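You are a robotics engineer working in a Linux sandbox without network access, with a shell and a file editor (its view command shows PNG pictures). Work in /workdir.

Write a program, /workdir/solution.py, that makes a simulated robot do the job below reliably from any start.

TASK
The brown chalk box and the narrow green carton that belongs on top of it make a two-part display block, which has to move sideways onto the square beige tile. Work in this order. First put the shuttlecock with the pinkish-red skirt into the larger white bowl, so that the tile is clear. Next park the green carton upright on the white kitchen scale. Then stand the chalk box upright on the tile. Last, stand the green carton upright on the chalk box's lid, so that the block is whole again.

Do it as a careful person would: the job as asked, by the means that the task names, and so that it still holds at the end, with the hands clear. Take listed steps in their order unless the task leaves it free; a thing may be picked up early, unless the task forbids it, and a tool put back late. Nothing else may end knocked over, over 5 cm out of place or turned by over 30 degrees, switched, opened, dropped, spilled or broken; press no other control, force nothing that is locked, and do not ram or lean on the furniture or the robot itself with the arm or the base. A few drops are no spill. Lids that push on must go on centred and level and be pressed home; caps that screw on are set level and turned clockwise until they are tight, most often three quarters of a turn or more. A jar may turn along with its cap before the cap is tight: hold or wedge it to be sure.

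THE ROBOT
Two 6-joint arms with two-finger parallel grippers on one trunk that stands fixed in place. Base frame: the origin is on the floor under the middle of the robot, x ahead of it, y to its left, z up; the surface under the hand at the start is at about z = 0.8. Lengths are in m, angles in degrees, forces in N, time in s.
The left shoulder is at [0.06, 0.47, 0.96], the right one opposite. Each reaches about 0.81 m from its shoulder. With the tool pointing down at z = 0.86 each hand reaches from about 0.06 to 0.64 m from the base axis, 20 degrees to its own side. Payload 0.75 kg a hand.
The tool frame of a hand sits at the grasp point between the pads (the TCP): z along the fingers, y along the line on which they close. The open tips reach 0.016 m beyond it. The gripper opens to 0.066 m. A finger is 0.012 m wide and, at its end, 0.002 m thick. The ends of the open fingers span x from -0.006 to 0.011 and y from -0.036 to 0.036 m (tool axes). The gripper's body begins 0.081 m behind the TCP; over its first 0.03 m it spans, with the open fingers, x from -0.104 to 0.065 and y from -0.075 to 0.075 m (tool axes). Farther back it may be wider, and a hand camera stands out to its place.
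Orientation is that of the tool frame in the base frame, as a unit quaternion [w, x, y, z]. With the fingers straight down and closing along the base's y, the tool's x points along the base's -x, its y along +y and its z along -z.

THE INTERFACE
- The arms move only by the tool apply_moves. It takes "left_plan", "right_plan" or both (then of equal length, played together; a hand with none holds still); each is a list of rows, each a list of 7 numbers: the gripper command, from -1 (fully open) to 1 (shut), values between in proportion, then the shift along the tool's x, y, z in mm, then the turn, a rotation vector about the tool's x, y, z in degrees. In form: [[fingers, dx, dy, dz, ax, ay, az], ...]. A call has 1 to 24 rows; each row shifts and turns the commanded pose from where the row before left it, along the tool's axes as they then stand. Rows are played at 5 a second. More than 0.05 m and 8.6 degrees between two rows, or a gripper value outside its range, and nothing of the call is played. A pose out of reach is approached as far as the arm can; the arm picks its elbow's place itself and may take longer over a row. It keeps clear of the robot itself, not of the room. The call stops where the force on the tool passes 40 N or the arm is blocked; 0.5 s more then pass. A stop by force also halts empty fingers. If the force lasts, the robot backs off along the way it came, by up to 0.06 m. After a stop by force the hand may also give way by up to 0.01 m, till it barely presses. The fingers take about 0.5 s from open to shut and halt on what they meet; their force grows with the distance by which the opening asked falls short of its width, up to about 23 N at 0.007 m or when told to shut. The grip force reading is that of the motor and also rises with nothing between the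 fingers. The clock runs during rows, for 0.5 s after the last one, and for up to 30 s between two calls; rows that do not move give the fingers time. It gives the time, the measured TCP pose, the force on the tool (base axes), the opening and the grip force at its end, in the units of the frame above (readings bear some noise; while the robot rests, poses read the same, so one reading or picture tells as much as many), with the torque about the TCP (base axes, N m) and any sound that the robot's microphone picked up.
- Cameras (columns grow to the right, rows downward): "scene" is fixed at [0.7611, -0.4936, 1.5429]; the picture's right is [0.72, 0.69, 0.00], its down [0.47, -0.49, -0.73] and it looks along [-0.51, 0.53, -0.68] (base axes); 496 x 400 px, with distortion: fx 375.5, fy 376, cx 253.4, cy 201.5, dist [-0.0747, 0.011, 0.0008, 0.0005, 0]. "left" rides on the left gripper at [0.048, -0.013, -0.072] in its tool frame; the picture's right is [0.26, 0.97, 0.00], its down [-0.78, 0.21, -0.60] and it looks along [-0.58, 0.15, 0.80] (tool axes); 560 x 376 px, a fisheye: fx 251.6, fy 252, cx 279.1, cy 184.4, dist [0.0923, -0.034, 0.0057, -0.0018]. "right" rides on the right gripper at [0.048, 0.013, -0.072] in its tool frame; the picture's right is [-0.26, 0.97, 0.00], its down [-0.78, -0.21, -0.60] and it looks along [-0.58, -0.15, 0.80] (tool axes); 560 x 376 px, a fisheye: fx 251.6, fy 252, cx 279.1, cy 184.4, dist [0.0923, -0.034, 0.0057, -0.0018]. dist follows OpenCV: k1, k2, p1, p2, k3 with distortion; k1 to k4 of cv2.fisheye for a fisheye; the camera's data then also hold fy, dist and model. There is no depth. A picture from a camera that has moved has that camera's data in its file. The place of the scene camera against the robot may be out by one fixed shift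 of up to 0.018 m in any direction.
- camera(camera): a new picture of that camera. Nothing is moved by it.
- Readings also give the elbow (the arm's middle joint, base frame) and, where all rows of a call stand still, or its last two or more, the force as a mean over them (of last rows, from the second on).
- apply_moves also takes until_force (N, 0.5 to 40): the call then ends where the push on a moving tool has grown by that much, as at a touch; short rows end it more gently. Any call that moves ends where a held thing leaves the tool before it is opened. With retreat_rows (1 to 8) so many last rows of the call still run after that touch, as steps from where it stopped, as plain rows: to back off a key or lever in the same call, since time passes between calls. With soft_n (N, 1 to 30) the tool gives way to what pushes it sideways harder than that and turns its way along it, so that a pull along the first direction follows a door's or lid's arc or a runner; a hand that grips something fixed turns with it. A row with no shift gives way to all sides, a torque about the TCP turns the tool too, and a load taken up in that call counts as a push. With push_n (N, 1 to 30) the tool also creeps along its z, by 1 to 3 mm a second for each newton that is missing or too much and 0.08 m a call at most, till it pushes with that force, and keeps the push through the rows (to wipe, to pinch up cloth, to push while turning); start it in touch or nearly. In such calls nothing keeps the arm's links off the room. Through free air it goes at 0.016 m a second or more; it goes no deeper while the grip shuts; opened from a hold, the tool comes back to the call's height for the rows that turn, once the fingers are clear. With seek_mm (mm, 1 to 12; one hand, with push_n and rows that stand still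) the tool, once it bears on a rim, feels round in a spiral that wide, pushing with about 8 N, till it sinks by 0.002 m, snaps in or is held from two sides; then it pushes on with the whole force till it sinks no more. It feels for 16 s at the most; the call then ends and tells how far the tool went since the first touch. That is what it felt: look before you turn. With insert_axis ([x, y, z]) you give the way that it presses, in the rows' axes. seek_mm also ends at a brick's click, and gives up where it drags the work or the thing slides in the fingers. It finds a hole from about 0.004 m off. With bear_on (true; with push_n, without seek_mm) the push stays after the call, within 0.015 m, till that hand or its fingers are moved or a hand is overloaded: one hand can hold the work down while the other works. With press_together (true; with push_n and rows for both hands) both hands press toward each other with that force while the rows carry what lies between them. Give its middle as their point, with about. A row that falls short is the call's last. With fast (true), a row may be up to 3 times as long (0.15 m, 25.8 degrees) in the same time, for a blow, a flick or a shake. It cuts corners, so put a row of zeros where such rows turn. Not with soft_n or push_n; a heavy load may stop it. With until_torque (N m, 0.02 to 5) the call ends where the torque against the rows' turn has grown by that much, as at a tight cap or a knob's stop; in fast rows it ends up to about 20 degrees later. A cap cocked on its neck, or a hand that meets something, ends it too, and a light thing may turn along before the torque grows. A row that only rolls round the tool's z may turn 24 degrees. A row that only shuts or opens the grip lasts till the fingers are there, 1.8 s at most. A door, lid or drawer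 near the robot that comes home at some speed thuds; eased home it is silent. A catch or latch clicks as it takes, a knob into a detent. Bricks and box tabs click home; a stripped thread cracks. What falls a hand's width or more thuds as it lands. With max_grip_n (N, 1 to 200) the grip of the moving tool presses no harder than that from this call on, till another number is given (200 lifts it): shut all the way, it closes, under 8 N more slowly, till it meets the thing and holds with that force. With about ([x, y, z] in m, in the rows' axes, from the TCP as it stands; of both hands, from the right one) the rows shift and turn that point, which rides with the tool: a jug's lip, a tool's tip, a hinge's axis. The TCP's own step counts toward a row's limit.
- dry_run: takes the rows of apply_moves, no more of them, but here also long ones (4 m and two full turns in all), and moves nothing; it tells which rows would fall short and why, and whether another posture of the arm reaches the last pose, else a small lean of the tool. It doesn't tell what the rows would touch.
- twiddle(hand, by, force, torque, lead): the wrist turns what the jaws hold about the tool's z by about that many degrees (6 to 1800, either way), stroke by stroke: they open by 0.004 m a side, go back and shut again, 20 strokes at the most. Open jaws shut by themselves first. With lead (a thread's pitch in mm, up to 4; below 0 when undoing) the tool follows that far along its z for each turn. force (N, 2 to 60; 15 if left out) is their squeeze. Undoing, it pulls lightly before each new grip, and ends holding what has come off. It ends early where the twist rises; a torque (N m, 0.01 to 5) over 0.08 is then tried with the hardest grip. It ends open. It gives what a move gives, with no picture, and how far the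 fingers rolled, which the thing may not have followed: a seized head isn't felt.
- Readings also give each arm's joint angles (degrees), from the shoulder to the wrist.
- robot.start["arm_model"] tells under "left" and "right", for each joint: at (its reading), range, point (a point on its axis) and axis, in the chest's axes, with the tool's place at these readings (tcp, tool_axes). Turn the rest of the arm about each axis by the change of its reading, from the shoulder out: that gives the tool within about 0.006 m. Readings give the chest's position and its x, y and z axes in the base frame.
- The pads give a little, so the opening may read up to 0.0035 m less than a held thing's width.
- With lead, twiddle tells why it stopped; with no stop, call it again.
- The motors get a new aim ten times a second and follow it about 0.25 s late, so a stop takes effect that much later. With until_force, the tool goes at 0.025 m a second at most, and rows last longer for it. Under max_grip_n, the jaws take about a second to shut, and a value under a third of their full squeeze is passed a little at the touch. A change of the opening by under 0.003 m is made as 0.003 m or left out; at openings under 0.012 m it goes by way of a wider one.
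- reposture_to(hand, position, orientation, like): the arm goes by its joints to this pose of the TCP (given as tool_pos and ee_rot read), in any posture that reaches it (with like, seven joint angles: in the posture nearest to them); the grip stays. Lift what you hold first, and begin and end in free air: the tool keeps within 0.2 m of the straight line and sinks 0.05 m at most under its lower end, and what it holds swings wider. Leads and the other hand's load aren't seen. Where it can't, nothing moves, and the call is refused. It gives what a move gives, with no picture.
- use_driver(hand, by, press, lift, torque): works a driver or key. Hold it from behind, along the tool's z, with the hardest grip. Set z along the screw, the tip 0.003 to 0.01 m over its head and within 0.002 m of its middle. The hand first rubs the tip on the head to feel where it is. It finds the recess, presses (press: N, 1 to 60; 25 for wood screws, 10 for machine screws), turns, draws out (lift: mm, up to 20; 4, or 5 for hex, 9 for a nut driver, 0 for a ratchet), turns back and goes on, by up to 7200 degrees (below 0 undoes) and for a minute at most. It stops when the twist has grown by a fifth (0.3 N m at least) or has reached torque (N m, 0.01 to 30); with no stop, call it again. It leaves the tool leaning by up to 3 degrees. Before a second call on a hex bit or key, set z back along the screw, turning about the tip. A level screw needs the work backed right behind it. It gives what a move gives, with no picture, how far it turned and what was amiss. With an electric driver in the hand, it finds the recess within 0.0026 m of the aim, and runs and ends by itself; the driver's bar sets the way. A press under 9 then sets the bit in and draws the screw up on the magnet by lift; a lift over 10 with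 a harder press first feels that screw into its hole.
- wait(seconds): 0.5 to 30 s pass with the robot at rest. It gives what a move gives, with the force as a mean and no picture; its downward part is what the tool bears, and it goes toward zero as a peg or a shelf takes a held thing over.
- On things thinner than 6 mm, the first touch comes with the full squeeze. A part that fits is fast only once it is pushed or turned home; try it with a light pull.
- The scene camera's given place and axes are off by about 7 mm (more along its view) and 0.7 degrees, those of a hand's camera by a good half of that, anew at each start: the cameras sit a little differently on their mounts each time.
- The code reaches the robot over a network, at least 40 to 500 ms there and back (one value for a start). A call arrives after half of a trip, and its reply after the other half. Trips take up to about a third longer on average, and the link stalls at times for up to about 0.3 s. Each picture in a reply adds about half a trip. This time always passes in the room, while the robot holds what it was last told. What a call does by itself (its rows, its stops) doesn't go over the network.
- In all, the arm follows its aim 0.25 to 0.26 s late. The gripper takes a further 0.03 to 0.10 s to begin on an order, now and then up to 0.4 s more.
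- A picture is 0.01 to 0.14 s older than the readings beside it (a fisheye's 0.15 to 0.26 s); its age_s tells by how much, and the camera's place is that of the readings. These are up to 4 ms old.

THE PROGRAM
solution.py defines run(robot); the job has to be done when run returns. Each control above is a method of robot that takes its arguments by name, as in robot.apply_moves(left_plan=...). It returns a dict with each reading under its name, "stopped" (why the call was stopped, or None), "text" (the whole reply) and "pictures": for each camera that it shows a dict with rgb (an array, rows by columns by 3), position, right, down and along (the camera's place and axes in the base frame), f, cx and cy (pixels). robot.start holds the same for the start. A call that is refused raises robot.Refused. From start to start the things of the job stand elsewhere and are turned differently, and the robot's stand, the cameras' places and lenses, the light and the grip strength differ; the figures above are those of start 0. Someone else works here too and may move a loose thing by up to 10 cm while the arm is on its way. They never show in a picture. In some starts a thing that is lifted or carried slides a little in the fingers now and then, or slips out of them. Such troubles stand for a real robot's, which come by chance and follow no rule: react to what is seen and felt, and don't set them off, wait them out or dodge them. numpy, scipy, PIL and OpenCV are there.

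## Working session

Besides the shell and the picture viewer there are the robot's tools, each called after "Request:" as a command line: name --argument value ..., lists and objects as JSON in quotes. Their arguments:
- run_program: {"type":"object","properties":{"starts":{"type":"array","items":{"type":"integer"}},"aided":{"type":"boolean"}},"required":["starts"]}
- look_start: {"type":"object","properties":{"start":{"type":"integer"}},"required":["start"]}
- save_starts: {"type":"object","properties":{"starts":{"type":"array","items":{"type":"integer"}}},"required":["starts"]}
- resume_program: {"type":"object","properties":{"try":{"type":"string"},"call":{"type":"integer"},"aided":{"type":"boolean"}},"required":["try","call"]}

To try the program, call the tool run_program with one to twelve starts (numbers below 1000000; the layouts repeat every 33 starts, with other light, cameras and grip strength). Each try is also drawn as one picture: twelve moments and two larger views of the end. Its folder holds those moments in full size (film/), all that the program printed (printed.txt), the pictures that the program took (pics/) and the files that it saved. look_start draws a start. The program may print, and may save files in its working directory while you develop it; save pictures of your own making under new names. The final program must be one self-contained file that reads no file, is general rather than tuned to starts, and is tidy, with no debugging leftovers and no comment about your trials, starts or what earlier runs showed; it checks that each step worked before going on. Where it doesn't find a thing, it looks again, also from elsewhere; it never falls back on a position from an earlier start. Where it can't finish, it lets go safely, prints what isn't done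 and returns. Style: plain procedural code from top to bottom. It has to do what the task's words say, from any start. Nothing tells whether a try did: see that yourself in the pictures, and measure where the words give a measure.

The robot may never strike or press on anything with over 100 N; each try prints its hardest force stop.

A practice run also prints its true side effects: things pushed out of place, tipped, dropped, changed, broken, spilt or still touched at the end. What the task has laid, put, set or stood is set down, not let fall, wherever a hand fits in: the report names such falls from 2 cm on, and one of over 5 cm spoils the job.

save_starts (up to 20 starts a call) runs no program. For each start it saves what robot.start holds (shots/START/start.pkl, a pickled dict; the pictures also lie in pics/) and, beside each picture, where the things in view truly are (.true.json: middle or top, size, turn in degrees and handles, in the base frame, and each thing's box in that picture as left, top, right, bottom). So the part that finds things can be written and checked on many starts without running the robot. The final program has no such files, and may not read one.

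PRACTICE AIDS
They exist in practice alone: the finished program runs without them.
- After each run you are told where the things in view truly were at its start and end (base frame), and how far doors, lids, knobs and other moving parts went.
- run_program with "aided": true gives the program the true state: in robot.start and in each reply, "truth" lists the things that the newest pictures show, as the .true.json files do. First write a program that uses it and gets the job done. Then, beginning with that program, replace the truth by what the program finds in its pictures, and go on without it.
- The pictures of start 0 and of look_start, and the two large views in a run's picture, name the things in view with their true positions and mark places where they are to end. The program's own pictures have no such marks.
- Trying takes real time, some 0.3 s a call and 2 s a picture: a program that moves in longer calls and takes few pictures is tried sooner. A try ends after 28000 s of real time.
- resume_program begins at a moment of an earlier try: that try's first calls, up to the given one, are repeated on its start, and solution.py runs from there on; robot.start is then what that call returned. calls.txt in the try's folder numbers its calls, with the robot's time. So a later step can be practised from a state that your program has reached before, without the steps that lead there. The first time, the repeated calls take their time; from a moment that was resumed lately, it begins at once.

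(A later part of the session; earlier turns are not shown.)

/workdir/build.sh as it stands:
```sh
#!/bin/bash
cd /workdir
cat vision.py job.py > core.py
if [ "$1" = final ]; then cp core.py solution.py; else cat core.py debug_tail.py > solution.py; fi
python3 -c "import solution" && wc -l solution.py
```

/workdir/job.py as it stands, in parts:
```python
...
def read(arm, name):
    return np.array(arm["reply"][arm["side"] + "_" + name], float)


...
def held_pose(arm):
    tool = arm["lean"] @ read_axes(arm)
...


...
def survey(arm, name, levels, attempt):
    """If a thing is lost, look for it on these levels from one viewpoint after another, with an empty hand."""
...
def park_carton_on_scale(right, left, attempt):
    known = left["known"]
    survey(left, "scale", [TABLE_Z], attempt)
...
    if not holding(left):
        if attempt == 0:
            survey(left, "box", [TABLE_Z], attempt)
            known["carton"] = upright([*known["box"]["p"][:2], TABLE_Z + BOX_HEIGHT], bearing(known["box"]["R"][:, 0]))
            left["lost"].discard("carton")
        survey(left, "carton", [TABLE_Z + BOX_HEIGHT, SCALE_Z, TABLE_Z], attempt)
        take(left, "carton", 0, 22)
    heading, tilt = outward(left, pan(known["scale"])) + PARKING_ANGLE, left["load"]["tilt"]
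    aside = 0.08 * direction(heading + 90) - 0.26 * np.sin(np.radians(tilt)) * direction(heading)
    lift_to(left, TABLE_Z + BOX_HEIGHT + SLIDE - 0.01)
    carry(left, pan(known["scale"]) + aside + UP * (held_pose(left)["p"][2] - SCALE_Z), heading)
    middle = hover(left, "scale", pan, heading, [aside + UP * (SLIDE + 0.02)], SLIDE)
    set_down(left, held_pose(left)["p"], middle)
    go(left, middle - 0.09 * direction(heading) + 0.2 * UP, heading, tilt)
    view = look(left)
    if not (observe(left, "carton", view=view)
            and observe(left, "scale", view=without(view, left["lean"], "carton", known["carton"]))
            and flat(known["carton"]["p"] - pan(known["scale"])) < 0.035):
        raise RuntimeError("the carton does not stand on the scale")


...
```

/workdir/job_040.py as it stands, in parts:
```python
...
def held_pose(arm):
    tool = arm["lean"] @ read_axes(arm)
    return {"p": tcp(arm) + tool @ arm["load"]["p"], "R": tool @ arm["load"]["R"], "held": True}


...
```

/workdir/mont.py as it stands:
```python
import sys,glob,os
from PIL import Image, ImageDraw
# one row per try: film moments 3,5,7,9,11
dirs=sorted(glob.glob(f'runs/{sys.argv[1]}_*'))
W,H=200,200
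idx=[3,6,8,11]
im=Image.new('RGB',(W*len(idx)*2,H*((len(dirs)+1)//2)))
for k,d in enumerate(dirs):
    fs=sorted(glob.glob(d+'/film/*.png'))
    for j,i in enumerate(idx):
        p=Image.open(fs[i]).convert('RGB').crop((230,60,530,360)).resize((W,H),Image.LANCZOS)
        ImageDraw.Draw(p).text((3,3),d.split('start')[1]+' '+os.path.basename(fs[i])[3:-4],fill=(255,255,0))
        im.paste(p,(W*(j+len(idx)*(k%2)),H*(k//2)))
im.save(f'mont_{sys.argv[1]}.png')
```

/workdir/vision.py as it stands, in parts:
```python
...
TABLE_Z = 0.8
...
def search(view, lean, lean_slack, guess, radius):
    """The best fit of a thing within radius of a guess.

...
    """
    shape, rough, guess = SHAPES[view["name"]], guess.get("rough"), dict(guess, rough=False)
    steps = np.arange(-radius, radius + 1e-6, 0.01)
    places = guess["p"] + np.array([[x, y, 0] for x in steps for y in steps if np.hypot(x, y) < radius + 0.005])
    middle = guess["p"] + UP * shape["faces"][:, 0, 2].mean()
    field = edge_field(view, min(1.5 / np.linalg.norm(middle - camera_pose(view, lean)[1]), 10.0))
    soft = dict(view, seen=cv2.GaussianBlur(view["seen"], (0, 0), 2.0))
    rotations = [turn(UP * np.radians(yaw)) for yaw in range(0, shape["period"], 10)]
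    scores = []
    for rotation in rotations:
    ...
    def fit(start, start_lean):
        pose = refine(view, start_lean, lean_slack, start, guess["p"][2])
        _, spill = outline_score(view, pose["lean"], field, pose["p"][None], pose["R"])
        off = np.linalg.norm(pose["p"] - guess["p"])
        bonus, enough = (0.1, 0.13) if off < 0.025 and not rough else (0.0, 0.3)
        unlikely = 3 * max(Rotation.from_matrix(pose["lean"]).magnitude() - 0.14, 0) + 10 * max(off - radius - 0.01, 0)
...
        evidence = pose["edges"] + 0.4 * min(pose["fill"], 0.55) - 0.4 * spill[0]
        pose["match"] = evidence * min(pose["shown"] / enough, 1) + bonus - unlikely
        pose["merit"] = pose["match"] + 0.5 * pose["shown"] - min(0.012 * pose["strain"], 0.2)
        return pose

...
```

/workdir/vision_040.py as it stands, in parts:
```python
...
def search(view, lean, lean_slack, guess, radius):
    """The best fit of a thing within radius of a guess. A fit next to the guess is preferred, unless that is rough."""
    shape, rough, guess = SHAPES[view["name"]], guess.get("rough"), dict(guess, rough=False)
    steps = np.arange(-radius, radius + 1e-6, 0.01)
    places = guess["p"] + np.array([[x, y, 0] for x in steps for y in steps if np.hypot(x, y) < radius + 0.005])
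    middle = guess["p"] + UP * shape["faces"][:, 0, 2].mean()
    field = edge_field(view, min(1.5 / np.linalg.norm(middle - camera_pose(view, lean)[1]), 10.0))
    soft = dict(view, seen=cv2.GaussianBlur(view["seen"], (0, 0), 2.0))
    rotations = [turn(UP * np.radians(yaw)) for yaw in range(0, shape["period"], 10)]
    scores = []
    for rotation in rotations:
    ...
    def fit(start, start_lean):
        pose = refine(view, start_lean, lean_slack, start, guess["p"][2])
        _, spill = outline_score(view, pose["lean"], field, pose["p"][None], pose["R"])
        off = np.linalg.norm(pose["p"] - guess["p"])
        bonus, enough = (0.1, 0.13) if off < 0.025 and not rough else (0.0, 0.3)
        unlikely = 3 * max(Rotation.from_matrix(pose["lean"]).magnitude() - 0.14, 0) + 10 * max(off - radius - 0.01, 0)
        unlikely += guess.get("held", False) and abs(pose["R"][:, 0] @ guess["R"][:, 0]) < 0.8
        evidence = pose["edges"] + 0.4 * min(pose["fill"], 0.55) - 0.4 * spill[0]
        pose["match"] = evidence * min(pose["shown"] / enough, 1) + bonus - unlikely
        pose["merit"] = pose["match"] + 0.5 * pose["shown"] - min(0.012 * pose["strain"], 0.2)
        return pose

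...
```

```bash
cd /workdir && python3 - <<'E'
v=open('vision.py').read(); j=open('job.py').read()
def sub(s,a,b):
    assert s.count(a)==1,a
    return s.replace(a,b)
if '"aligned"' not in v:
    v=sub(v,'unlikely += guess.get("held", False) and abs','unlikely += guess.get("aligned", False) and abs')
    v=sub(v,'''    """The best fit of a thing within radius of a guess. A fit next to the guess is preferred, unless that is rough."""
''','''    """The best fit of a thing within radius of a guess.

    A fit next to the guess is preferred, unless the guess is rough. An aligned guess also gives the thing's heading.
    """
''')
    j=sub(j,'"R": tool @ arm["load"]["R"], "held": True}','"R": tool @ arm["load"]["R"], "held": True, "aligned": True}')
    j=sub(j,'''    survey(left, "scale", [TABLE_Z], attempt)
''','''    survey(left, "scale", [TABLE_Z], attempt)
    known["scale"]["aligned"] = True  # half hidden by the carton, it would also fit a quarter turn off
''')
    open('vision.py','w').write(v); open('job.py','w').write(j)
E
diff vision_040.py vision.py; diff job_040.py job.py; ./build.sh; awk 'length>120' core.py | wc -l
```

```text
379c379,382
<     """The best fit of a thing within radius of a guess. A fit next to the guess is preferred, unless that is rough."""
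---
>     """The best fit of a thing within radius of a guess.
> 
>     A fit next to the guess is preferred, unless the guess is rough. An aligned guess also gives the thing's heading.
>     """
399c402
<         unlikely += guess.get("held", False) and abs(pose["R"][:, 0] @ guess["R"][:, 0]) < 0.8
---
>         unlikely += guess.get("aligned", False) and abs(pose["R"][:, 0] @ guess["R"][:, 0]) < 0.8
55c55
<     return {"p": tcp(arm) + tool @ arm["load"]["p"], "R": tool @ arm["load"]["R"], "held": True}
---
>     return {"p": tcp(arm) + tool @ arm["load"]["p"], "R": tool @ arm["load"]["R"], "held": True, "aligned": True}
441a442
>     known["scale"]["aligned"] = True  # half hidden by the carton, it would also fit a quarter turn off
998 solution.py
0
```

Request:
run_program --starts '[279,92]' --aided true

```text
start 279: the program ran to its end; ended at 217 s after 173 calls; force stops 0; side effects: none; picture: runs/042_start279/film.png
truly, at the start (base frame, m): pink shuttlecock middle [0.311, -0.112, 0.831], turned -84.0 degrees; mixing bowl middle [0.331, -0.343, 0.834], turned -171.0 degrees; gel carton middle [0.374, 0.059, 0.986], turned 152.0 degrees; kitchen scale pan top [0.368, 0.3, 0.818], turned -90.0 degrees; chalk box middle [0.374, 0.059, 0.858], turned 152.0 degrees; swatch tile middle [0.35, -0.08, 0.806], turned -90.0 degrees; chalk box lid middle [0.374, 0.059, 0.918], turned to -0.0 degrees (shut 0.0, open 170.0); gel carton lid middle [0.374, 0.059, 1.055], turned to -0.0 degrees (shut 0.0, open 170.0); kitchen scale tare button middle [0.264, 0.245, 0.819], slid to -0.0 (shut 0.0, open 0.002); kitchen scale middle [0.35, 0.3, 0.809], turned -90.0 degrees
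truly, at the end (base frame, m): pink shuttlecock middle [0.333, -0.341, 0.838], turned -112.0 degrees; mixing bowl middle [0.331, -0.343, 0.834], turned -171.0 degrees; gel carton middle [0.357, -0.088, 0.998], turned 116.0 degrees; kitchen scale pan top [0.368, 0.3, 0.818], turned -90.0 degrees; chalk box middle [0.353, -0.089, 0.87], turned 116.0 degrees; swatch tile middle [0.35, -0.08, 0.806], turned -90.0 degrees; chalk box lid middle [0.353, -0.089, 0.93], turned to -0.0 degrees (shut 0.0, open 170.0); gel carton lid middle [0.357, -0.088, 1.067], turned to -0.0 degrees (shut 0.0, open 170.0); kitchen scale tare button middle [0.264, 0.245, 0.819], slid to -0.0 (shut 0.0, open 0.002); kitchen scale middle [0.35, 0.3, 0.809], turned -90.0 degrees; lid middle [0.305, -0.62, 0.848], turned -90.0 degrees; aloe gel jar middle [0.305, -0.62, 0.825], turned -90.0 degrees; blue shuttlecock middle [0.654, -0.418, 0.821], turned 25.0 degrees
truly, parts that move: chalk box lid turns from 0 (shut) to 170 (open) degrees: -0 at the start, -0 to -0 on the way, -0 at the end; gel carton lid turns from 0 (shut) to 170 (open) degrees: -0 at the start, -0 to -0 on the way, -0 at the end; kitchen scale tare button slides from 0 (shut) to 2 (open) mm: -0 at the start, -0 to -0 on the way, -0 at the end
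#173 Done.

start 92: the program ran to its end; ended at 244 s after 178 calls; force stops 0; side effects: none; picture: runs/042_start92/film.png
truly, at the start (base frame, m): pink shuttlecock middle [0.311, -0.062, 0.831], turned -84.0 degrees; mixing bowl middle [0.367, -0.288, 0.834], turned -173.0 degrees; gel carton middle [0.465, 0.092, 0.986], turned 83.0 degrees; kitchen scale pan top [0.368, 0.35, 0.818], turned -90.0 degrees; chalk box middle [0.465, 0.092, 0.858], turned 83.0 degrees; swatch tile middle [0.35, -0.03, 0.806], turned -90.0 degrees; chalk box lid middle [0.466, 0.092, 0.918], turned to -0.0 degrees (shut 0.0, open 170.0); gel carton lid middle [0.466, 0.092, 1.055], turned to -0.0 degrees (shut 0.0, open 170.0); kitchen scale tare button middle [0.264, 0.295, 0.819], slid to -0.0 (shut 0.0, open 0.002); kitchen scale middle [0.35, 0.35, 0.809], turned -90.0 degrees
truly, at the end (base frame, m): pink shuttlecock middle [0.371, -0.284, 0.838], turned -100.0 degrees; mixing bowl middle [0.367, -0.288, 0.834], turned -173.0 degrees; gel carton middle [0.353, -0.042, 0.998], turned 31.0 degrees; kitchen scale pan top [0.368, 0.35, 0.818], turned -90.0 degrees; chalk box middle [0.353, -0.04, 0.87], turned 121.0 degrees; swatch tile middle [0.35, -0.031, 0.806], turned -90.0 degrees; chalk box lid middle [0.354, -0.04, 0.93], turned to -0.0 degrees (shut 0.0, open 170.0); gel carton lid middle [0.353, -0.042, 1.067], turned to -0.0 degrees (shut 0.0, open 170.0); kitchen scale tare button middle [0.264, 0.295, 0.819], slid to -0.0 (shut 0.0, open 0.002); lid middle [0.305, -0.57, 0.848], turned -90.0 degrees; kitchen scale middle [0.35, 0.35, 0.809], turned -90.0 degrees; aloe gel jar middle [0.305, -0.57, 0.825], turned -90.0 degrees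; blue shuttlecock middle [0.654, -0.368, 0.821], turned 25.0 degrees
truly, parts that move: chalk box lid turns from 0 (shut) to 170 (open) degrees: -0 at the start, -0 to -0 on the way, -0 at the end; gel carton lid turns from 0 (shut) to 170 (open) degrees: -0 at the start, -0 to -0 on the way, -0 at the end; kitchen scale tare button slides from 0 (shut) to 2 (open) mm: -0 at the start, -0 to -0 on the way, -0 at the end
#178 Done.
```

```bash
cd /workdir && cp final_040.py solution.py && for d in runs/042_*; do echo == $d; grep 'FIND.* scale \|FIND.* l .* carton \|!!' $d/log.txt | cut -c1-150; done
```

```text
== runs/042_start279
FIND 7 l r0.24 lean [0.7 0.5] scale [368 301 805] 2/0 e1.00 f0.55 sh1.00 m1.22 err [18 1 5] 2 
FIND 9 l r0.12 lean [1.3 2.2] carton [377 59 922] 154/0 e0.96 f0.86 sh1.00 m1.26 err [3 0 4] 2 
FIND 10 l r0.12 lean [0.8 2.1] carton [376 56 923] 154/0 e0.99 f0.60 sh1.00 m1.31 err [2 -3 5] 2 
FIND 11 l r0.12 lean [0.7 2.3] carton [375 55 922] 154/0 e0.87 f0.59 sh0.97 m1.19 err [1 -4 4] 2 
FIND 12 l r0.12 lean [1.2 1.9] scale [344 327 803] 3/0 e0.98 f0.52 sh0.44 m1.19 err [-6 27 3] 3 
FIND 13 l r0.12 lean [-0.7  0.7] scale [345 304 797] 179/0 e0.87 f0.49 sh0.25 m1.17 err [-5 4 -3] -1 
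FIND 14 l r0.12 lean [-1.5  0.2] scale [351 300 796] 0/0 e0.98 f0.58 sh0.23 m1.30 err [1 0 -4] 0 
FIND 15 l r0.12 lean [-2.2 -0.3] carton [375 300 815] 109/0 e0.94 f0.95 sh1.00 m1.26 err [0 1 -3] 1 
FIND 16 l r0.12 lean [-4.2  0.5] scale [346 290 798] 1/0 e0.95 f0.69 sh0.64 m1.27 err [-4 -10 -2] 1 
FIND 29 l r0.12 lean [-2.2 -1.1] carton [374 300 813] 109/0 e0.93 f0.97 sh1.00 m1.25 err [-1 1 -5] 1 
FIND 30 l r0.12 lean [-1.9 -1.5] carton [372 298 813] 108/0 e0.98 f0.91 sh0.60 m1.30 err [-3 -1 -5] 0 
FIND 31 l r0.12 lean [-1.8 -1.3] carton [371 297 813] 108/0 e0.92 f0.88 sh0.63 m1.24 err [-4 -2 -5] -0 
!! Done.
== runs/042_start92
FIND 7 l r0.24 lean [-1.8 -1.2] scale [373 345 801] 0/0 e1.00 f0.56 sh1.00 m1.22 err [23 -5 1] 0 
FIND 9 l r0.12 lean [-1.1  1. ] carton [465 93 920] 83/0 e0.99 f0.37 sh1.00 m1.24 err [0 1 2] 0 
FIND 10 l r0.12 lean [-1.2  1.7] carton [466 93 920] 83/0 e0.98 f0.60 sh0.76 m1.30 err [1 1 2] 0 
FIND 11 l r0.12 lean [-1.4  1.7] carton [466 92 920] 83/0 e0.93 f0.71 sh0.76 m1.21 err [1 0 2] 0 
FIND 12 l r0.12 lean [-3.3 -1.1] scale [342 322 801] -2/0 e0.99 f0.31 sh0.60 m1.11 err [-8 -28 1] -2 
FIND 13 l r0.12 lean [-3.3 -1.2] scale [348 341 801] 0/0 e0.93 f0.47 sh0.05 m0.50 err [-2 -9 1] 0 REJECTED
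FIND 14 l r0.12 lean [-3.2 -1.1] scale [344 327 801] -2/0 e1.00 f0.44 sh0.36 m1.28 err [-6 -23 1] -2 
FIND 15 l r0.12 lean [-3.2 -1.1] scale [348 336 801] -0/0 e0.89 f0.30 sh0.04 m0.41 err [-2 -14 1] -0 REJECTED
FIND 16 l r0.12 lean [-0.2  0. ] carton [361 327 816] -155/0 e0.98 f0.85 sh1.00 m1.30 err [-5 -1 -2] -2 
FIND 17 l r0.12 lean [-2.6  0.7] scale [341 339 799] -0/0 e0.99 f0.78 sh0.22 m1.31 err [-9 -11 -1] -0 
FIND 29 l r0.12 lean [-0.8 -0.5] carton [362 326 816] 25/0 e1.00 f0.82 sh1.00 m1.32 err [-4 -2 -2] -2 
FIND 30 l r0.12 lean [-0.1  0.3] carton [363 327 815] 25/0 e1.00 f0.76 sh0.82 m1.32 err [-3 -1 -3] -2 
FIND 31 l r0.12 lean [-0.2  0.3] carton [363 326 816] 25/0 e1.00 f0.89 sh0.77 m1.32 err [-3 -2 -2] -2 
!! Done.
```

```bash
cd /workdir && ./build.sh final && awk 'length>120' solution.py | wc -l && cp solution.py final_043.py && cp vision.py vision_043.py && cp job.py job_043.py && md5sum solution.py; grep -c -i 'truth\|pickle\|open(\|debug' solution.py; ls runs | tail -3
```

```text
935 solution.py
0
86b163401ec3a0a0f609478f8339036d  solution.py
0
041_start283
042_start279
042_start92
```

Request:
run_program --starts '[287,288,289,290,291,292,293,294,295,296,297,298]'

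```text
start 287: the program ran to its end; ended at 245 s after 170 calls; force stops 0; side effects: none; picture: runs/043_start287/film.png
truly, at the start (base frame, m): pink shuttlecock middle [0.261, -0.062, 0.831], turned -84.0 degrees; mixing bowl middle [0.302, -0.239, 0.834], turned -75.0 degrees; gel carton middle [0.371, 0.092, 0.986], turned -171.0 degrees; kitchen scale pan top [0.318, 0.35, 0.818], turned -90.0 degrees; chalk box middle [0.371, 0.092, 0.858], turned -171.0 degrees; swatch tile middle [0.3, -0.03, 0.806], turned -90.0 degrees; chalk box lid middle [0.371, 0.092, 0.918], turned to -0.0 degrees (shut 0.0, open 170.0); gel carton lid middle [0.371, 0.092, 1.055], turned to -0.0 degrees (shut 0.0, open 170.0); kitchen scale tare button middle [0.214, 0.295, 0.819], slid to -0.0 (shut 0.0, open 0.002); kitchen scale middle [0.3, 0.35, 0.809], turned -90.0 degrees
truly, at the end (base frame, m): pink shuttlecock middle [0.306, -0.236, 0.838], turned -101.0 degrees; mixing bowl middle [0.302, -0.239, 0.834], turned -75.0 degrees; gel carton middle [0.307, -0.037, 0.998], turned -155.0 degrees; kitchen scale pan top [0.318, 0.35, 0.818], turned -90.0 degrees; chalk box middle [0.303, -0.035, 0.87], turned 116.0 degrees; swatch tile middle [0.3, -0.03, 0.806], turned -90.0 degrees; chalk box lid middle [0.303, -0.035, 0.93], turned to -0.0 degrees (shut 0.0, open 170.0); gel carton lid middle [0.307, -0.036, 1.067], turned to -0.0 degrees (shut 0.0, open 170.0); kitchen scale tare button middle [0.214, 0.295, 0.819], slid to -0.0 (shut 0.0, open 0.002); lid middle [0.255, -0.57, 0.848], turned -90.0 degrees; kitchen scale middle [0.3, 0.35, 0.809], turned -90.0 degrees; aloe gel jar middle [0.255, -0.57, 0.825], turned -90.0 degrees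; blue shuttlecock middle [0.604, -0.368, 0.821], turned 25.0 degrees
truly, parts that move: chalk box lid turns from 0 (shut) to 170 (open) degrees: -0 at the start, -0 to -0 on the way, -0 at the end; gel carton lid turns from 0 (shut) to 170 (open) degrees: -0 at the start, -0 to -0 on the way, -0 at the end; kitchen scale tare button slides from 0 (shut) to 2 (open) mm: -0 at the start, -0 to -0 on the way, -0 at the end; after sun lotion pump bottle pump slides from 0 (shut) to 13 (open) mm: -0 at the start, -0 to -0 on the way, -0 at the end
Done.

start 288: the program ran to its end; ended at 232 s after 167 calls; force stops 0; side effects: none; picture: runs/043_start288/film.png
truly, at the start (base frame, m): pink shuttlecock middle [0.261, -0.062, 0.831], turned -84.0 degrees; mixing bowl middle [0.421, -0.233, 0.834], turned 169.0 degrees; gel carton middle [0.42, 0.181, 0.986], turned 52.0 degrees; kitchen scale pan top [0.318, 0.35, 0.818], turned -90.0 degrees; chalk box middle [0.42, 0.181, 0.858], turned 52.0 degrees; swatch tile middle [0.3, -0.03, 0.806], turned -90.0 degrees; chalk box lid middle [0.42, 0.181, 0.918], turned to -0.0 degrees (shut 0.0, open 170.0); gel carton lid middle [0.42, 0.181, 1.055], turned to -0.0 degrees (shut 0.0, open 170.0); kitchen scale tare button middle [0.214, 0.295, 0.819], slid to -0.0 (shut 0.0, open 0.002); kitchen scale middle [0.3, 0.35, 0.809], turned -90.0 degrees
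truly, at the end (base frame, m): pink shuttlecock middle [0.426, -0.228, 0.838], turned -91.0 degrees; mixing bowl middle [0.421, -0.233, 0.834], turned 169.0 degrees; gel carton middle [0.306, -0.028, 0.998], turned 24.0 degrees; kitchen scale pan top [0.318, 0.35, 0.818], turned -90.0 degrees; chalk box middle [0.301, -0.03, 0.87], turned -70.0 degrees; swatch tile middle [0.3, -0.03, 0.806], turned -90.0 degrees; chalk box lid middle [0.301, -0.03, 0.93], turned to -0.0 degrees (shut 0.0, open 170.0); gel carton lid middle [0.306, -0.029, 1.067], turned to -0.0 degrees (shut 0.0, open 170.0); kitchen scale tare button middle [0.214, 0.295, 0.819], slid to -0.0 (shut 0.0, open 0.002); lid middle [0.255, -0.57, 0.848], turned -90.0 degrees; kitchen scale middle [0.3, 0.35, 0.809], turned -90.0 degrees; aloe gel jar middle [0.255, -0.57, 0.825], turned -90.0 degrees; blue shuttlecock middle [0.604, -0.368, 0.821], turned 25.0 degrees
truly, parts that move: chalk box lid turns from 0 (shut) to 170 (open) degrees: -0 at the start, -0 to -0 on the way, -0 at the end; gel carton lid turns from 0 (shut) to 170 (open) degrees: -0 at the start, -0 to -0 on the way, -0 at the end; kitchen scale tare button slides from 0 (shut) to 2 (open) mm: -0 at the start, -0 to -0 on the way, -0 at the end
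Done.

start 289: the program ran to its end; ended at 251 s after 173 calls; force stops 0; side effects: none; picture: runs/043_start289/film.png
truly, at the start (base frame, m): pink shuttlecock middle [0.311, -0.062, 0.831], turned -84.0 degrees; mixing bowl middle [0.382, -0.253, 0.834], turned 40.0 degrees; gel carton middle [0.393, 0.199, 0.986], turned -14.0 degrees; kitchen scale pan top [0.368, 0.35, 0.818], turned -90.0 degrees; chalk box middle [0.393, 0.199, 0.858], turned -14.0 degrees; swatch tile middle [0.35, -0.03, 0.806], turned -90.0 degrees; chalk box lid middle [0.393, 0.199, 0.918], turned to -0.0 degrees (shut 0.0, open 170.0); gel carton lid middle [0.393, 0.199, 1.055], turned to -0.0 degrees (shut 0.0, open 170.0); kitchen scale tare button middle [0.264, 0.295, 0.819], slid to -0.0 (shut 0.0, open 0.002); kitchen scale middle [0.35, 0.35, 0.809], turned -90.0 degrees
truly, at the end (base frame, m): pink shuttlecock middle [0.385, -0.252, 0.838], turned -110.0 degrees; mixing bowl middle [0.382, -0.253, 0.834], turned 40.0 degrees; gel carton middle [0.355, -0.035, 0.998], turned -66.0 degrees; kitchen scale pan top [0.368, 0.35, 0.818], turned -90.0 degrees; chalk box middle [0.351, -0.038, 0.87], turned -63.0 degrees; swatch tile middle [0.35, -0.03, 0.806], turned -90.0 degrees; chalk box lid middle [0.35, -0.038, 0.93], turned to -0.0 degrees (shut 0.0, open 170.0); gel carton lid middle [0.354, -0.035, 1.067], turned to -0.0 degrees (shut 0.0, open 170.0); kitchen scale tare button middle [0.264, 0.295, 0.819], slid to -0.0 (shut 0.0, open 0.002); kitchen scale middle [0.35, 0.35, 0.809], turned -90.0 degrees; lid middle [0.305, -0.57, 0.848], turned -90.0 degrees; aloe gel jar middle [0.305, -0.57, 0.825], turned -90.0 degrees; blue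 shuttlecock middle [0.655, -0.368, 0.821], turned 25.0 degrees
truly, parts that move: chalk box lid turns from 0 (shut) to 170 (open) degrees: -0 at the start, -0 to -0 on the way, -0 at the end; gel carton lid turns from 0 (shut) to 170 (open) degrees: -0 at the start, -0 to -0 on the way, -0 at the end; kitchen scale tare button slides from 0 (shut) to 2 (open) mm: -0 at the start, -0 to -0 on the way, -0 at the end
Done.

start 290: the program ran to its end; ended at 269 s after 182 calls; force stops 0; side effects: none; picture: runs/043_start290/film.png
truly, at the start (base frame, m): pink shuttlecock middle [0.311, -0.062, 0.831], turned -84.0 degrees; mixing bowl middle [0.367, -0.288, 0.834], turned -172.0 degrees; gel carton middle [0.465, 0.092, 0.986], turned 83.0 degrees; kitchen scale pan top [0.368, 0.35, 0.818], turned -90.0 degrees; chalk box middle [0.465, 0.092, 0.858], turned 83.0 degrees; swatch tile middle [0.35, -0.03, 0.806], turned -90.0 degrees; chalk box lid middle [0.465, 0.092, 0.918], turned to -0.0 degrees (shut 0.0, open 170.0); gel carton lid middle [0.466, 0.092, 1.055], turned to -0.0 degrees (shut 0.0, open 170.0); kitchen scale tare button middle [0.264, 0.295, 0.819], slid to -0.0 (shut 0.0, open 0.002); kitchen scale middle [0.35, 0.35, 0.809], turned -90.0 degrees
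truly, at the end (base frame, m): pink shuttlecock middle [0.37, -0.285, 0.838], turned -114.0 degrees; mixing bowl middle [0.367, -0.288, 0.834], turned -173.0 degrees; gel carton middle [0.352, -0.043, 0.998], turned 31.0 degrees; kitchen scale pan top [0.368, 0.35, 0.818], turned -90.0 degrees; chalk box middle [0.352, -0.041, 0.87], turned 121.0 degrees; swatch tile middle [0.35, -0.031, 0.806], turned -90.0 degrees; chalk box lid middle [0.352, -0.041, 0.93], turned to -0.0 degrees (shut 0.0, open 170.0); gel carton lid middle [0.352, -0.044, 1.067], turned to -0.0 degrees (shut 0.0, open 170.0); kitchen scale tare button middle [0.264, 0.295, 0.819], slid to -0.0 (shut 0.0, open 0.002); kitchen scale middle [0.35, 0.35, 0.809], turned -90.0 degrees; blue shuttlecock middle [0.655, -0.368, 0.821], turned 25.0 degrees
truly, parts that move: chalk box lid turns from 0 (shut) to 170 (open) degrees: -0 at the start, -0 to -0 on the way, -0 at the end; gel carton lid turns from 0 (shut) to 170 (open) degrees: -0 at the start, -0 to -0 on the way, -0 at the end; kitchen scale tare button slides from 0 (shut) to 2 (open) mm: -0 at the start, -0 to -0 on the way, -0 at the end; after sun lotion pump bottle pump slides from 0 (shut) to 13 (open) mm: -0 at the start, -0 to -0 on the way, -0 at the end; body mask box lid turns from 0 (shut) to 170 (open) degrees: -0 at the start, -0 to -0 on the way, -0 at the end
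Done.

start 291: the program ran to its end; ended at 223 s after 169 calls; force stops 0; side effects: none; picture: runs/043_start291/film.png
truly, at the start (base frame, m): pink shuttlecock middle [0.311, -0.112, 0.831], turned -84.0 degrees; mixing bowl middle [0.445, -0.27, 0.834], turned 82.0 degrees; gel carton middle [0.373, 0.08, 0.986], turned 133.0 degrees; kitchen scale pan top [0.368, 0.3, 0.818], turned -90.0 degrees; chalk box middle [0.373, 0.08, 0.858], turned 133.0 degrees; swatch tile middle [0.35, -0.08, 0.806], turned -90.0 degrees; chalk box lid middle [0.373, 0.08, 0.918], turned to -0.0 degrees (shut 0.0, open 170.0); gel carton lid middle [0.373, 0.08, 1.055], turned to -0.0 degrees (shut 0.0, open 170.0); kitchen scale tare button middle [0.264, 0.245, 0.819], slid to -0.0 (shut 0.0, open 0.002); kitchen scale middle [0.35, 0.3, 0.809], turned -90.0 degrees
truly, at the end (base frame, m): pink shuttlecock middle [0.45, -0.268, 0.838], turned -97.0 degrees; mixing bowl middle [0.445, -0.27, 0.834], turned 82.0 degrees; gel carton middle [0.354, -0.085, 0.998], turned 121.0 degrees; kitchen scale pan top [0.368, 0.3, 0.818], turned -90.0 degrees; chalk box middle [0.353, -0.084, 0.87], turned 120.0 degrees; swatch tile middle [0.35, -0.08, 0.806], turned -90.0 degrees; chalk box lid middle [0.354, -0.084, 0.93], turned to -0.0 degrees (shut 0.0, open 170.0); gel carton lid middle [0.354, -0.084, 1.067], turned to -0.0 degrees (shut 0.0, open 170.0); kitchen scale tare button middle [0.264, 0.245, 0.819], slid to -0.0 (shut 0.0, open 0.002); kitchen scale middle [0.35, 0.3, 0.809], turned -90.0 degrees; lid middle [0.305, -0.62, 0.848], turned -90.0 degrees; aloe gel jar middle [0.305, -0.62, 0.825], turned -90.0 degrees; blue shuttlecock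 middle [0.654, -0.418, 0.821], turned 25.0 degrees
truly, parts that move: chalk box lid turns from 0 (shut) to 170 (open) degrees: -0 at the start, -0 to -0 on the way, -0 at the end; gel carton lid turns from 0 (shut) to 170 (open) degrees: -0 at the start, -0 to -0 on the way, -0 at the end; kitchen scale tare button slides from 0 (shut) to 2 (open) mm: -0 at the start, -0 to -0 on the way, -0 at the end
Done.

start 292: the program ran to its end; ended at 266 s after 199 calls; force stops 0; side effects: none; picture: runs/043_start292/film.png
truly, at the start (base frame, m): pink shuttlecock middle [0.361, -0.062, 0.831], turned -84.0 degrees; mixing bowl middle [0.483, -0.233, 0.834], turned -84.0 degrees; gel carton middle [0.44, 0.105, 0.986], turned 171.0 degrees; kitchen scale pan top [0.418, 0.35, 0.818], turned -90.0 degrees; chalk box middle [0.44, 0.105, 0.858], turned 171.0 degrees; swatch tile middle [0.4, -0.03, 0.806], turned -90.0 degrees; chalk box lid middle [0.44, 0.105, 0.918], turned to -0.0 degrees (shut 0.0, open 170.0); gel carton lid middle [0.44, 0.106, 1.055], turned to -0.0 degrees (shut 0.0, open 170.0); kitchen scale tare button middle [0.314, 0.295, 0.819], slid to -0.0 (shut 0.0, open 0.002); kitchen scale middle [0.4, 0.35, 0.809], turned -90.0 degrees
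truly, at the end (base frame, m): pink shuttlecock middle [0.489, -0.231, 0.838], turned -100.0 degrees; mixing bowl middle [0.483, -0.233, 0.834], turned -84.0 degrees; gel carton middle [0.407, -0.032, 0.998], turned 130.0 degrees; kitchen scale pan top [0.418, 0.35, 0.818], turned -90.0 degrees; chalk box middle [0.404, -0.035, 0.87], turned 129.0 degrees; swatch tile middle [0.4, -0.03, 0.806], turned -90.0 degrees; chalk box lid middle [0.404, -0.035, 0.93], turned to -0.0 degrees (shut 0.0, open 170.0); gel carton lid middle [0.408, -0.032, 1.067], turned to -0.0 degrees (shut 0.0, open 170.0); kitchen scale tare button middle [0.314, 0.295, 0.819], slid to -0.0 (shut 0.0, open 0.002); blue shuttlecock middle [0.705, -0.368, 0.821], turned 25.0 degrees; lid middle [0.355, -0.57, 0.848], turned -90.0 degrees; kitchen scale middle [0.4, 0.35, 0.809], turned -90.0 degrees
truly, parts that move: chalk box lid turns from 0 (shut) to 170 (open) degrees: -0 at the start, -0 to -0 on the way, -0 at the end; gel carton lid turns from 0 (shut) to 170 (open) degrees: -0 at the start, -0 to 0.1 on the way, -0 at the end; kitchen scale tare button slides from 0 (shut) to 2 (open) mm: -0 at the start, -0 to -0 on the way, -0 at the end; after sun lotion pump bottle pump slides from 0 (shut) to 13 (open) mm: -0 at the start, -0 to -0 on the way, -0 at the end
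Done.

start 293: the program ran to its end; ended at 290 s after 173 calls; force stops 0; side effects: none; picture: runs/043_start293/film.png
truly, at the start (base frame, m): pink shuttlecock middle [0.311, -0.012, 0.831], turned -84.0 degrees; mixing bowl middle [0.478, -0.198, 0.834], turned 179.0 degrees; gel carton middle [0.482, 0.201, 0.986], turned 116.0 degrees; kitchen scale pan top [0.368, 0.4, 0.818], turned -90.0 degrees; chalk box middle [0.482, 0.201, 0.858], turned 116.0 degrees; swatch tile middle [0.35, 0.02, 0.806], turned -90.0 degrees; chalk box lid middle [0.482, 0.201, 0.918], turned to -0.0 degrees (shut 0.0, open 170.0); gel carton lid middle [0.482, 0.201, 1.055], turned to -0.0 degrees (shut 0.0, open 170.0); kitchen scale tare button middle [0.264, 0.345, 0.819], slid to -0.0 (shut 0.0, open 0.002); kitchen scale middle [0.35, 0.4, 0.809], turned -90.0 degrees
truly, at the end (base frame, m): pink shuttlecock middle [0.482, -0.196, 0.838], turned -140.0 degrees; mixing bowl middle [0.478, -0.198, 0.834], turned 179.0 degrees; gel carton middle [0.349, 0.008, 0.998], turned 118.0 degrees; kitchen scale pan top [0.368, 0.4, 0.818], turned -90.0 degrees; chalk box middle [0.349, 0.011, 0.87], turned 121.0 degrees; swatch tile middle [0.35, 0.02, 0.806], turned -90.0 degrees; chalk box lid middle [0.35, 0.011, 0.93], turned to -0.0 degrees (shut 0.0, open 170.0); gel carton lid middle [0.349, 0.008, 1.067], turned to -0.0 degrees (shut 0.0, open 170.0); kitchen scale tare button middle [0.264, 0.345, 0.819], slid to -0.0 (shut 0.0, open 0.002); lid middle [0.305, -0.52, 0.848], turned -90.0 degrees; blue shuttlecock middle [0.655, -0.318, 0.821], turned 25.0 degrees; aloe gel jar middle [0.305, -0.52, 0.825], turned -90.0 degrees; kitchen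 scale middle [0.35, 0.4, 0.809], turned -90.0 degrees
truly, parts that move: chalk box lid turns from 0 (shut) to 170 (open) degrees: -0 at the start, -0 to -0 on the way, -0 at the end; gel carton lid turns from 0 (shut) to 170 (open) degrees: -0 at the start, -0 to -0 on the way, -0 at the end; kitchen scale tare button slides from 0 (shut) to 2 (open) mm: -0 at the start, -0 to -0 on the way, -0 at the end
Done.

start 294: the program ran to its end; ended at 223 s after 176 calls; force stops 0; side effects: none; picture: runs/043_start294/film.png
truly, at the start (base frame, m): pink shuttlecock middle [0.311, -0.062, 0.831], turned -84.0 degrees; mixing bowl middle [0.406, -0.196, 0.834], turned 91.0 degrees; gel carton middle [0.375, 0.162, 0.986], turned -124.0 degrees; kitchen scale pan top [0.368, 0.35, 0.818], turned -90.0 degrees; chalk box middle [0.375, 0.162, 0.858], turned -124.0 degrees; swatch tile middle [0.35, -0.03, 0.806], turned -90.0 degrees; chalk box lid middle [0.375, 0.162, 0.918], turned to -0.0 degrees (shut 0.0, open 170.0); gel carton lid middle [0.375, 0.162, 1.055], turned to -0.0 degrees (shut 0.0, open 170.0); kitchen scale tare button middle [0.264, 0.295, 0.819], slid to -0.0 (shut 0.0, open 0.002); kitchen scale middle [0.35, 0.35, 0.809], turned -90.0 degrees
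truly, at the end (base frame, m): pink shuttlecock middle [0.411, -0.192, 0.838], turned -100.0 degrees; mixing bowl middle [0.406, -0.196, 0.834], turned 91.0 degrees; gel carton middle [0.356, -0.038, 0.998], turned -153.0 degrees; kitchen scale pan top [0.368, 0.35, 0.818], turned -90.0 degrees; chalk box middle [0.35, -0.04, 0.87], turned -62.0 degrees; swatch tile middle [0.35, -0.03, 0.806], turned -90.0 degrees; chalk box lid middle [0.35, -0.04, 0.93], turned to -0.0 degrees (shut 0.0, open 170.0); gel carton lid middle [0.356, -0.038, 1.067], turned to -0.0 degrees (shut 0.0, open 170.0); kitchen scale tare button middle [0.264, 0.295, 0.819], slid to -0.0 (shut 0.0, open 0.002); lid middle [0.305, -0.57, 0.848], turned -90.0 degrees; kitchen scale middle [0.35, 0.35, 0.809], turned -90.0 degrees; blue shuttlecock middle [0.654, -0.368, 0.821], turned 25.0 degrees
truly, parts that move: chalk box lid turns from 0 (shut) to 170 (open) degrees: -0 at the start, -0 to -0 on the way, -0 at the end; gel carton lid turns from 0 (shut) to 170 (open) degrees: -0 at the start, -0 to -0 on the way, -0 at the end; kitchen scale tare button slides from 0 (shut) to 2 (open) mm: -0 at the start, -0 to -0 on the way, -0 at the end; after sun lotion pump bottle pump slides from 0 (shut) to 13 (open) mm: -0 at the start, -0 to -0 on the way, -0 at the end
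Done.

start 295: the program ran to its end; ended at 273 s after 175 calls; force stops 0; side effects: none; picture: runs/043_start295/film.png
truly, at the start (base frame, m): pink shuttlecock middle [0.311, -0.062, 0.831], turned -84.0 degrees; mixing bowl middle [0.329, -0.202, 0.834], turned -8.0 degrees; gel carton middle [0.331, 0.153, 0.986], turned 27.0 degrees; kitchen scale pan top [0.368, 0.35, 0.818], turned -90.0 degrees; chalk box middle [0.331, 0.153, 0.858], turned 27.0 degrees; swatch tile middle [0.35, -0.03, 0.806], turned -90.0 degrees; chalk box lid middle [0.331, 0.152, 0.918], turned to -0.0 degrees (shut 0.0, open 170.0); gel carton lid middle [0.331, 0.152, 1.055], turned to -0.0 degrees (shut 0.0, open 170.0); kitchen scale tare button middle [0.264, 0.295, 0.819], slid to -0.0 (shut 0.0, open 0.002); kitchen scale middle [0.35, 0.35, 0.809], turned -90.0 degrees
truly, at the end (base frame, m): pink shuttlecock middle [0.334, -0.201, 0.838], turned -103.0 degrees; mixing bowl middle [0.329, -0.202, 0.834], turned -8.0 degrees; gel carton middle [0.35, -0.05, 0.998], turned 25.0 degrees; kitchen scale pan top [0.368, 0.35, 0.818], turned -90.0 degrees; chalk box middle [0.347, -0.049, 0.87], turned -62.0 degrees; swatch tile middle [0.35, -0.03, 0.806], turned -90.0 degrees; chalk box lid middle [0.347, -0.049, 0.93], turned to -0.0 degrees (shut 0.0, open 170.0); gel carton lid middle [0.35, -0.051, 1.067], turned to -0.0 degrees (shut 0.0, open 170.0); kitchen scale tare button middle [0.264, 0.295, 0.819], slid to -0.0 (shut 0.0, open 0.002); lid middle [0.305, -0.57, 0.848], turned -90.0 degrees; kitchen scale middle [0.35, 0.35, 0.809], turned -90.0 degrees; blue shuttlecock middle [0.654, -0.368, 0.821], turned 25.0 degrees
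truly, parts that move: chalk box lid turns from 0 (shut) to 170 (open) degrees: -0 at the start, -0 to -0 on the way, -0 at the end; gel carton lid turns from 0 (shut) to 170 (open) degrees: -0 at the start, -0 to -0 on the way, -0 at the end; kitchen scale tare button slides from 0 (shut) to 2 (open) mm: -0 at the start, -0 to -0 on the way, -0 at the end; after sun lotion pump bottle pump slides from 0 (shut) to 13 (open) mm: -0 at the start, -0 to -0 on the way, -0 at the end
Done.

start 296: the program ran to its end; ended at 216 s after 169 calls; force stops 0; side effects: none; picture: runs/043_start296/film.png
truly, at the start (base frame, m): pink shuttlecock middle [0.261, -0.062, 0.831], turned -84.0 degrees; mixing bowl middle [0.347, -0.226, 0.834], turned 115.0 degrees; gel carton middle [0.358, 0.124, 0.986], turned -152.0 degrees; kitchen scale pan top [0.318, 0.35, 0.818], turned -90.0 degrees; chalk box middle [0.358, 0.124, 0.858], turned -152.0 degrees; swatch tile middle [0.3, -0.03, 0.806], turned -90.0 degrees; chalk box lid middle [0.358, 0.124, 0.918], turned to -0.0 degrees (shut 0.0, open 170.0); gel carton lid middle [0.358, 0.124, 1.055], turned to -0.0 degrees (shut 0.0, open 170.0); kitchen scale tare button middle [0.214, 0.295, 0.819], slid to -0.0 (shut 0.0, open 0.002); kitchen scale middle [0.3, 0.35, 0.809], turned -90.0 degrees
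truly, at the end (base frame, m): pink shuttlecock middle [0.349, -0.226, 0.838], turned -125.0 degrees; mixing bowl middle [0.347, -0.226, 0.834], turned 115.0 degrees; gel carton middle [0.302, -0.034, 0.998], turned -159.0 degrees; kitchen scale pan top [0.318, 0.35, 0.818], turned -90.0 degrees; chalk box middle [0.299, -0.034, 0.87], turned 112.0 degrees; swatch tile middle [0.3, -0.03, 0.806], turned -90.0 degrees; chalk box lid middle [0.299, -0.034, 0.93], turned to -0.0 degrees (shut 0.0, open 170.0); gel carton lid middle [0.302, -0.034, 1.067], turned to -0.0 degrees (shut 0.0, open 170.0); kitchen scale tare button middle [0.214, 0.295, 0.819], slid to -0.0 (shut 0.0, open 0.002); lid middle [0.255, -0.57, 0.848], turned -90.0 degrees; kitchen scale middle [0.3, 0.35, 0.809], turned -90.0 degrees; aloe gel jar middle [0.255, -0.57, 0.825], turned -90.0 degrees; blue shuttlecock middle [0.605, -0.368, 0.821], turned 25.0 degrees
truly, parts that move: chalk box lid turns from 0 (shut) to 170 (open) degrees: -0 at the start, -0 to -0 on the way, -0 at the end; gel carton lid turns from 0 (shut) to 170 (open) degrees: -0 at the start, -0 to -0 on the way, -0 at the end; kitchen scale tare button slides from 0 (shut) to 2 (open) mm: -0 at the start, -0 to -0 on the way, -0 at the end; after sun lotion pump bottle pump slides from 0 (shut) to 13 (open) mm: -0 at the start, -0 to -0 on the way, -0 at the end
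Done.

start 297: the program ran to its end; ended at 260 s after 178 calls; force stops 0; side effects: none; picture: runs/043_start297/film.png
truly, at the start (base frame, m): pink shuttlecock middle [0.311, -0.112, 0.831], turned -84.0 degrees; mixing bowl middle [0.335, -0.283, 0.834], turned 71.0 degrees; gel carton middle [0.33, 0.121, 0.986], turned -145.0 degrees; kitchen scale pan top [0.368, 0.3, 0.818], turned -90.0 degrees; chalk box middle [0.33, 0.121, 0.858], turned -145.0 degrees; swatch tile middle [0.35, -0.08, 0.806], turned -90.0 degrees; chalk box lid middle [0.33, 0.121, 0.918], turned to -0.0 degrees (shut 0.0, open 170.0); gel carton lid middle [0.33, 0.121, 1.055], turned to -0.0 degrees (shut 0.0, open 170.0); kitchen scale tare button middle [0.264, 0.245, 0.819], slid to -0.0 (shut 0.0, open 0.002); kitchen scale middle [0.35, 0.3, 0.809], turned -90.0 degrees
truly, at the end (base frame, m): pink shuttlecock middle [0.338, -0.282, 0.838], turned -100.0 degrees; mixing bowl middle [0.335, -0.283, 0.834], turned 71.0 degrees; gel carton middle [0.352, -0.082, 0.998], turned -157.0 degrees; kitchen scale pan top [0.368, 0.3, 0.818], turned -90.0 degrees; chalk box middle [0.349, -0.083, 0.87], turned 116.0 degrees; swatch tile middle [0.35, -0.08, 0.806], turned -90.0 degrees; chalk box lid middle [0.349, -0.082, 0.93], turned to -0.0 degrees (shut 0.0, open 170.0); gel carton lid middle [0.352, -0.082, 1.067], turned to -0.0 degrees (shut 0.0, open 170.0); kitchen scale tare button middle [0.264, 0.245, 0.819], slid to -0.0 (shut 0.0, open 0.002); kitchen scale middle [0.35, 0.3, 0.809], turned -90.0 degrees; lid middle [0.305, -0.62, 0.848], turned -90.0 degrees; aloe gel jar middle [0.305, -0.62, 0.825], turned -90.0 degrees; blue shuttlecock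 middle [0.654, -0.418, 0.821], turned 25.0 degrees
truly, parts that move: chalk box lid turns from 0 (shut) to 170 (open) degrees: -0 at the start, -0 to -0 on the way, -0 at the end; gel carton lid turns from 0 (shut) to 170 (open) degrees: -0 at the start, -0 to -0 on the way, -0 at the end; kitchen scale tare button slides from 0 (shut) to 2 (open) mm: -0 at the start, -0 to -0 on the way, -0 at the end
Done.

start 298: the program ran to its end; ended at 292 s after 186 calls; force stops 0; side effects: none; picture: runs/043_start298/film.png
truly, at the start (base frame, m): pink shuttlecock middle [0.311, -0.112, 0.831], turned -84.0 degrees; mixing bowl middle [0.326, -0.369, 0.834], turned -43.0 degrees; gel carton middle [0.424, 0.099, 0.986], turned -10.0 degrees; kitchen scale pan top [0.368, 0.3, 0.818], turned -90.0 degrees; chalk box middle [0.424, 0.099, 0.858], turned -10.0 degrees; swatch tile middle [0.35, -0.08, 0.806], turned -90.0 degrees; chalk box lid middle [0.424, 0.098, 0.918], turned to -0.0 degrees (shut 0.0, open 170.0); gel carton lid middle [0.424, 0.098, 1.055], turned to -0.0 degrees (shut 0.0, open 170.0); kitchen scale tare button middle [0.264, 0.245, 0.819], slid to -0.0 (shut 0.0, open 0.002); kitchen scale middle [0.35, 0.3, 0.809], turned -90.0 degrees
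truly, at the end (base frame, m): pink shuttlecock middle [0.331, -0.366, 0.838], turned -99.0 degrees; mixing bowl middle [0.326, -0.369, 0.834], turned -43.0 degrees; gel carton middle [0.348, -0.094, 0.998], turned -69.0 degrees; kitchen scale pan top [0.368, 0.3, 0.818], turned -90.0 degrees; chalk box middle [0.346, -0.092, 0.87], turned -63.0 degrees; swatch tile middle [0.35, -0.08, 0.806], turned -90.0 degrees; chalk box lid middle [0.346, -0.093, 0.93], turned to -0.0 degrees (shut 0.0, open 170.0); gel carton lid middle [0.348, -0.095, 1.067], turned to -0.0 degrees (shut 0.0, open 170.0); kitchen scale tare button middle [0.264, 0.245, 0.819], slid to -0.0 (shut 0.0, open 0.002); kitchen scale middle [0.35, 0.3, 0.809], turned -90.0 degrees; lid middle [0.305, -0.62, 0.848], turned -90.0 degrees; blue shuttlecock middle [0.654, -0.418, 0.821], turned 25.0 degrees; aloe gel jar middle [0.305, -0.62, 0.825], turned -90.0 degrees
truly, parts that move: chalk box lid turns from 0 (shut) to 170 (open) degrees: -0 at the start, -0 to -0 on the way, -0 at the end; gel carton lid turns from 0 (shut) to 170 (open) degrees: -0 at the start, -0 to -0 on the way, -0 at the end; kitchen scale tare button slides from 0 (shut) to 2 (open) mm: -0 at the start, -0 to -0 on the way, -0 at the end; after sun lotion pump bottle pump slides from 0 (shut) to 13 (open) mm: -0 at the start, -0 to -0 on the way, -0 at the end
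Done.
```

```bash
cd /workdir && md5sum solution.py final_043.py runs/043_start298/solution.py && python3 mont.py 043 && cat runs/043_*/printed.txt | sort | uniq -c
```

```text
86b163401ec3a0a0f609478f8339036d  solution.py
86b163401ec3a0a0f609478f8339036d  final_043.py
86b163401ec3a0a0f609478f8339036d  runs/043_start298/solution.py
     12 Done.
```

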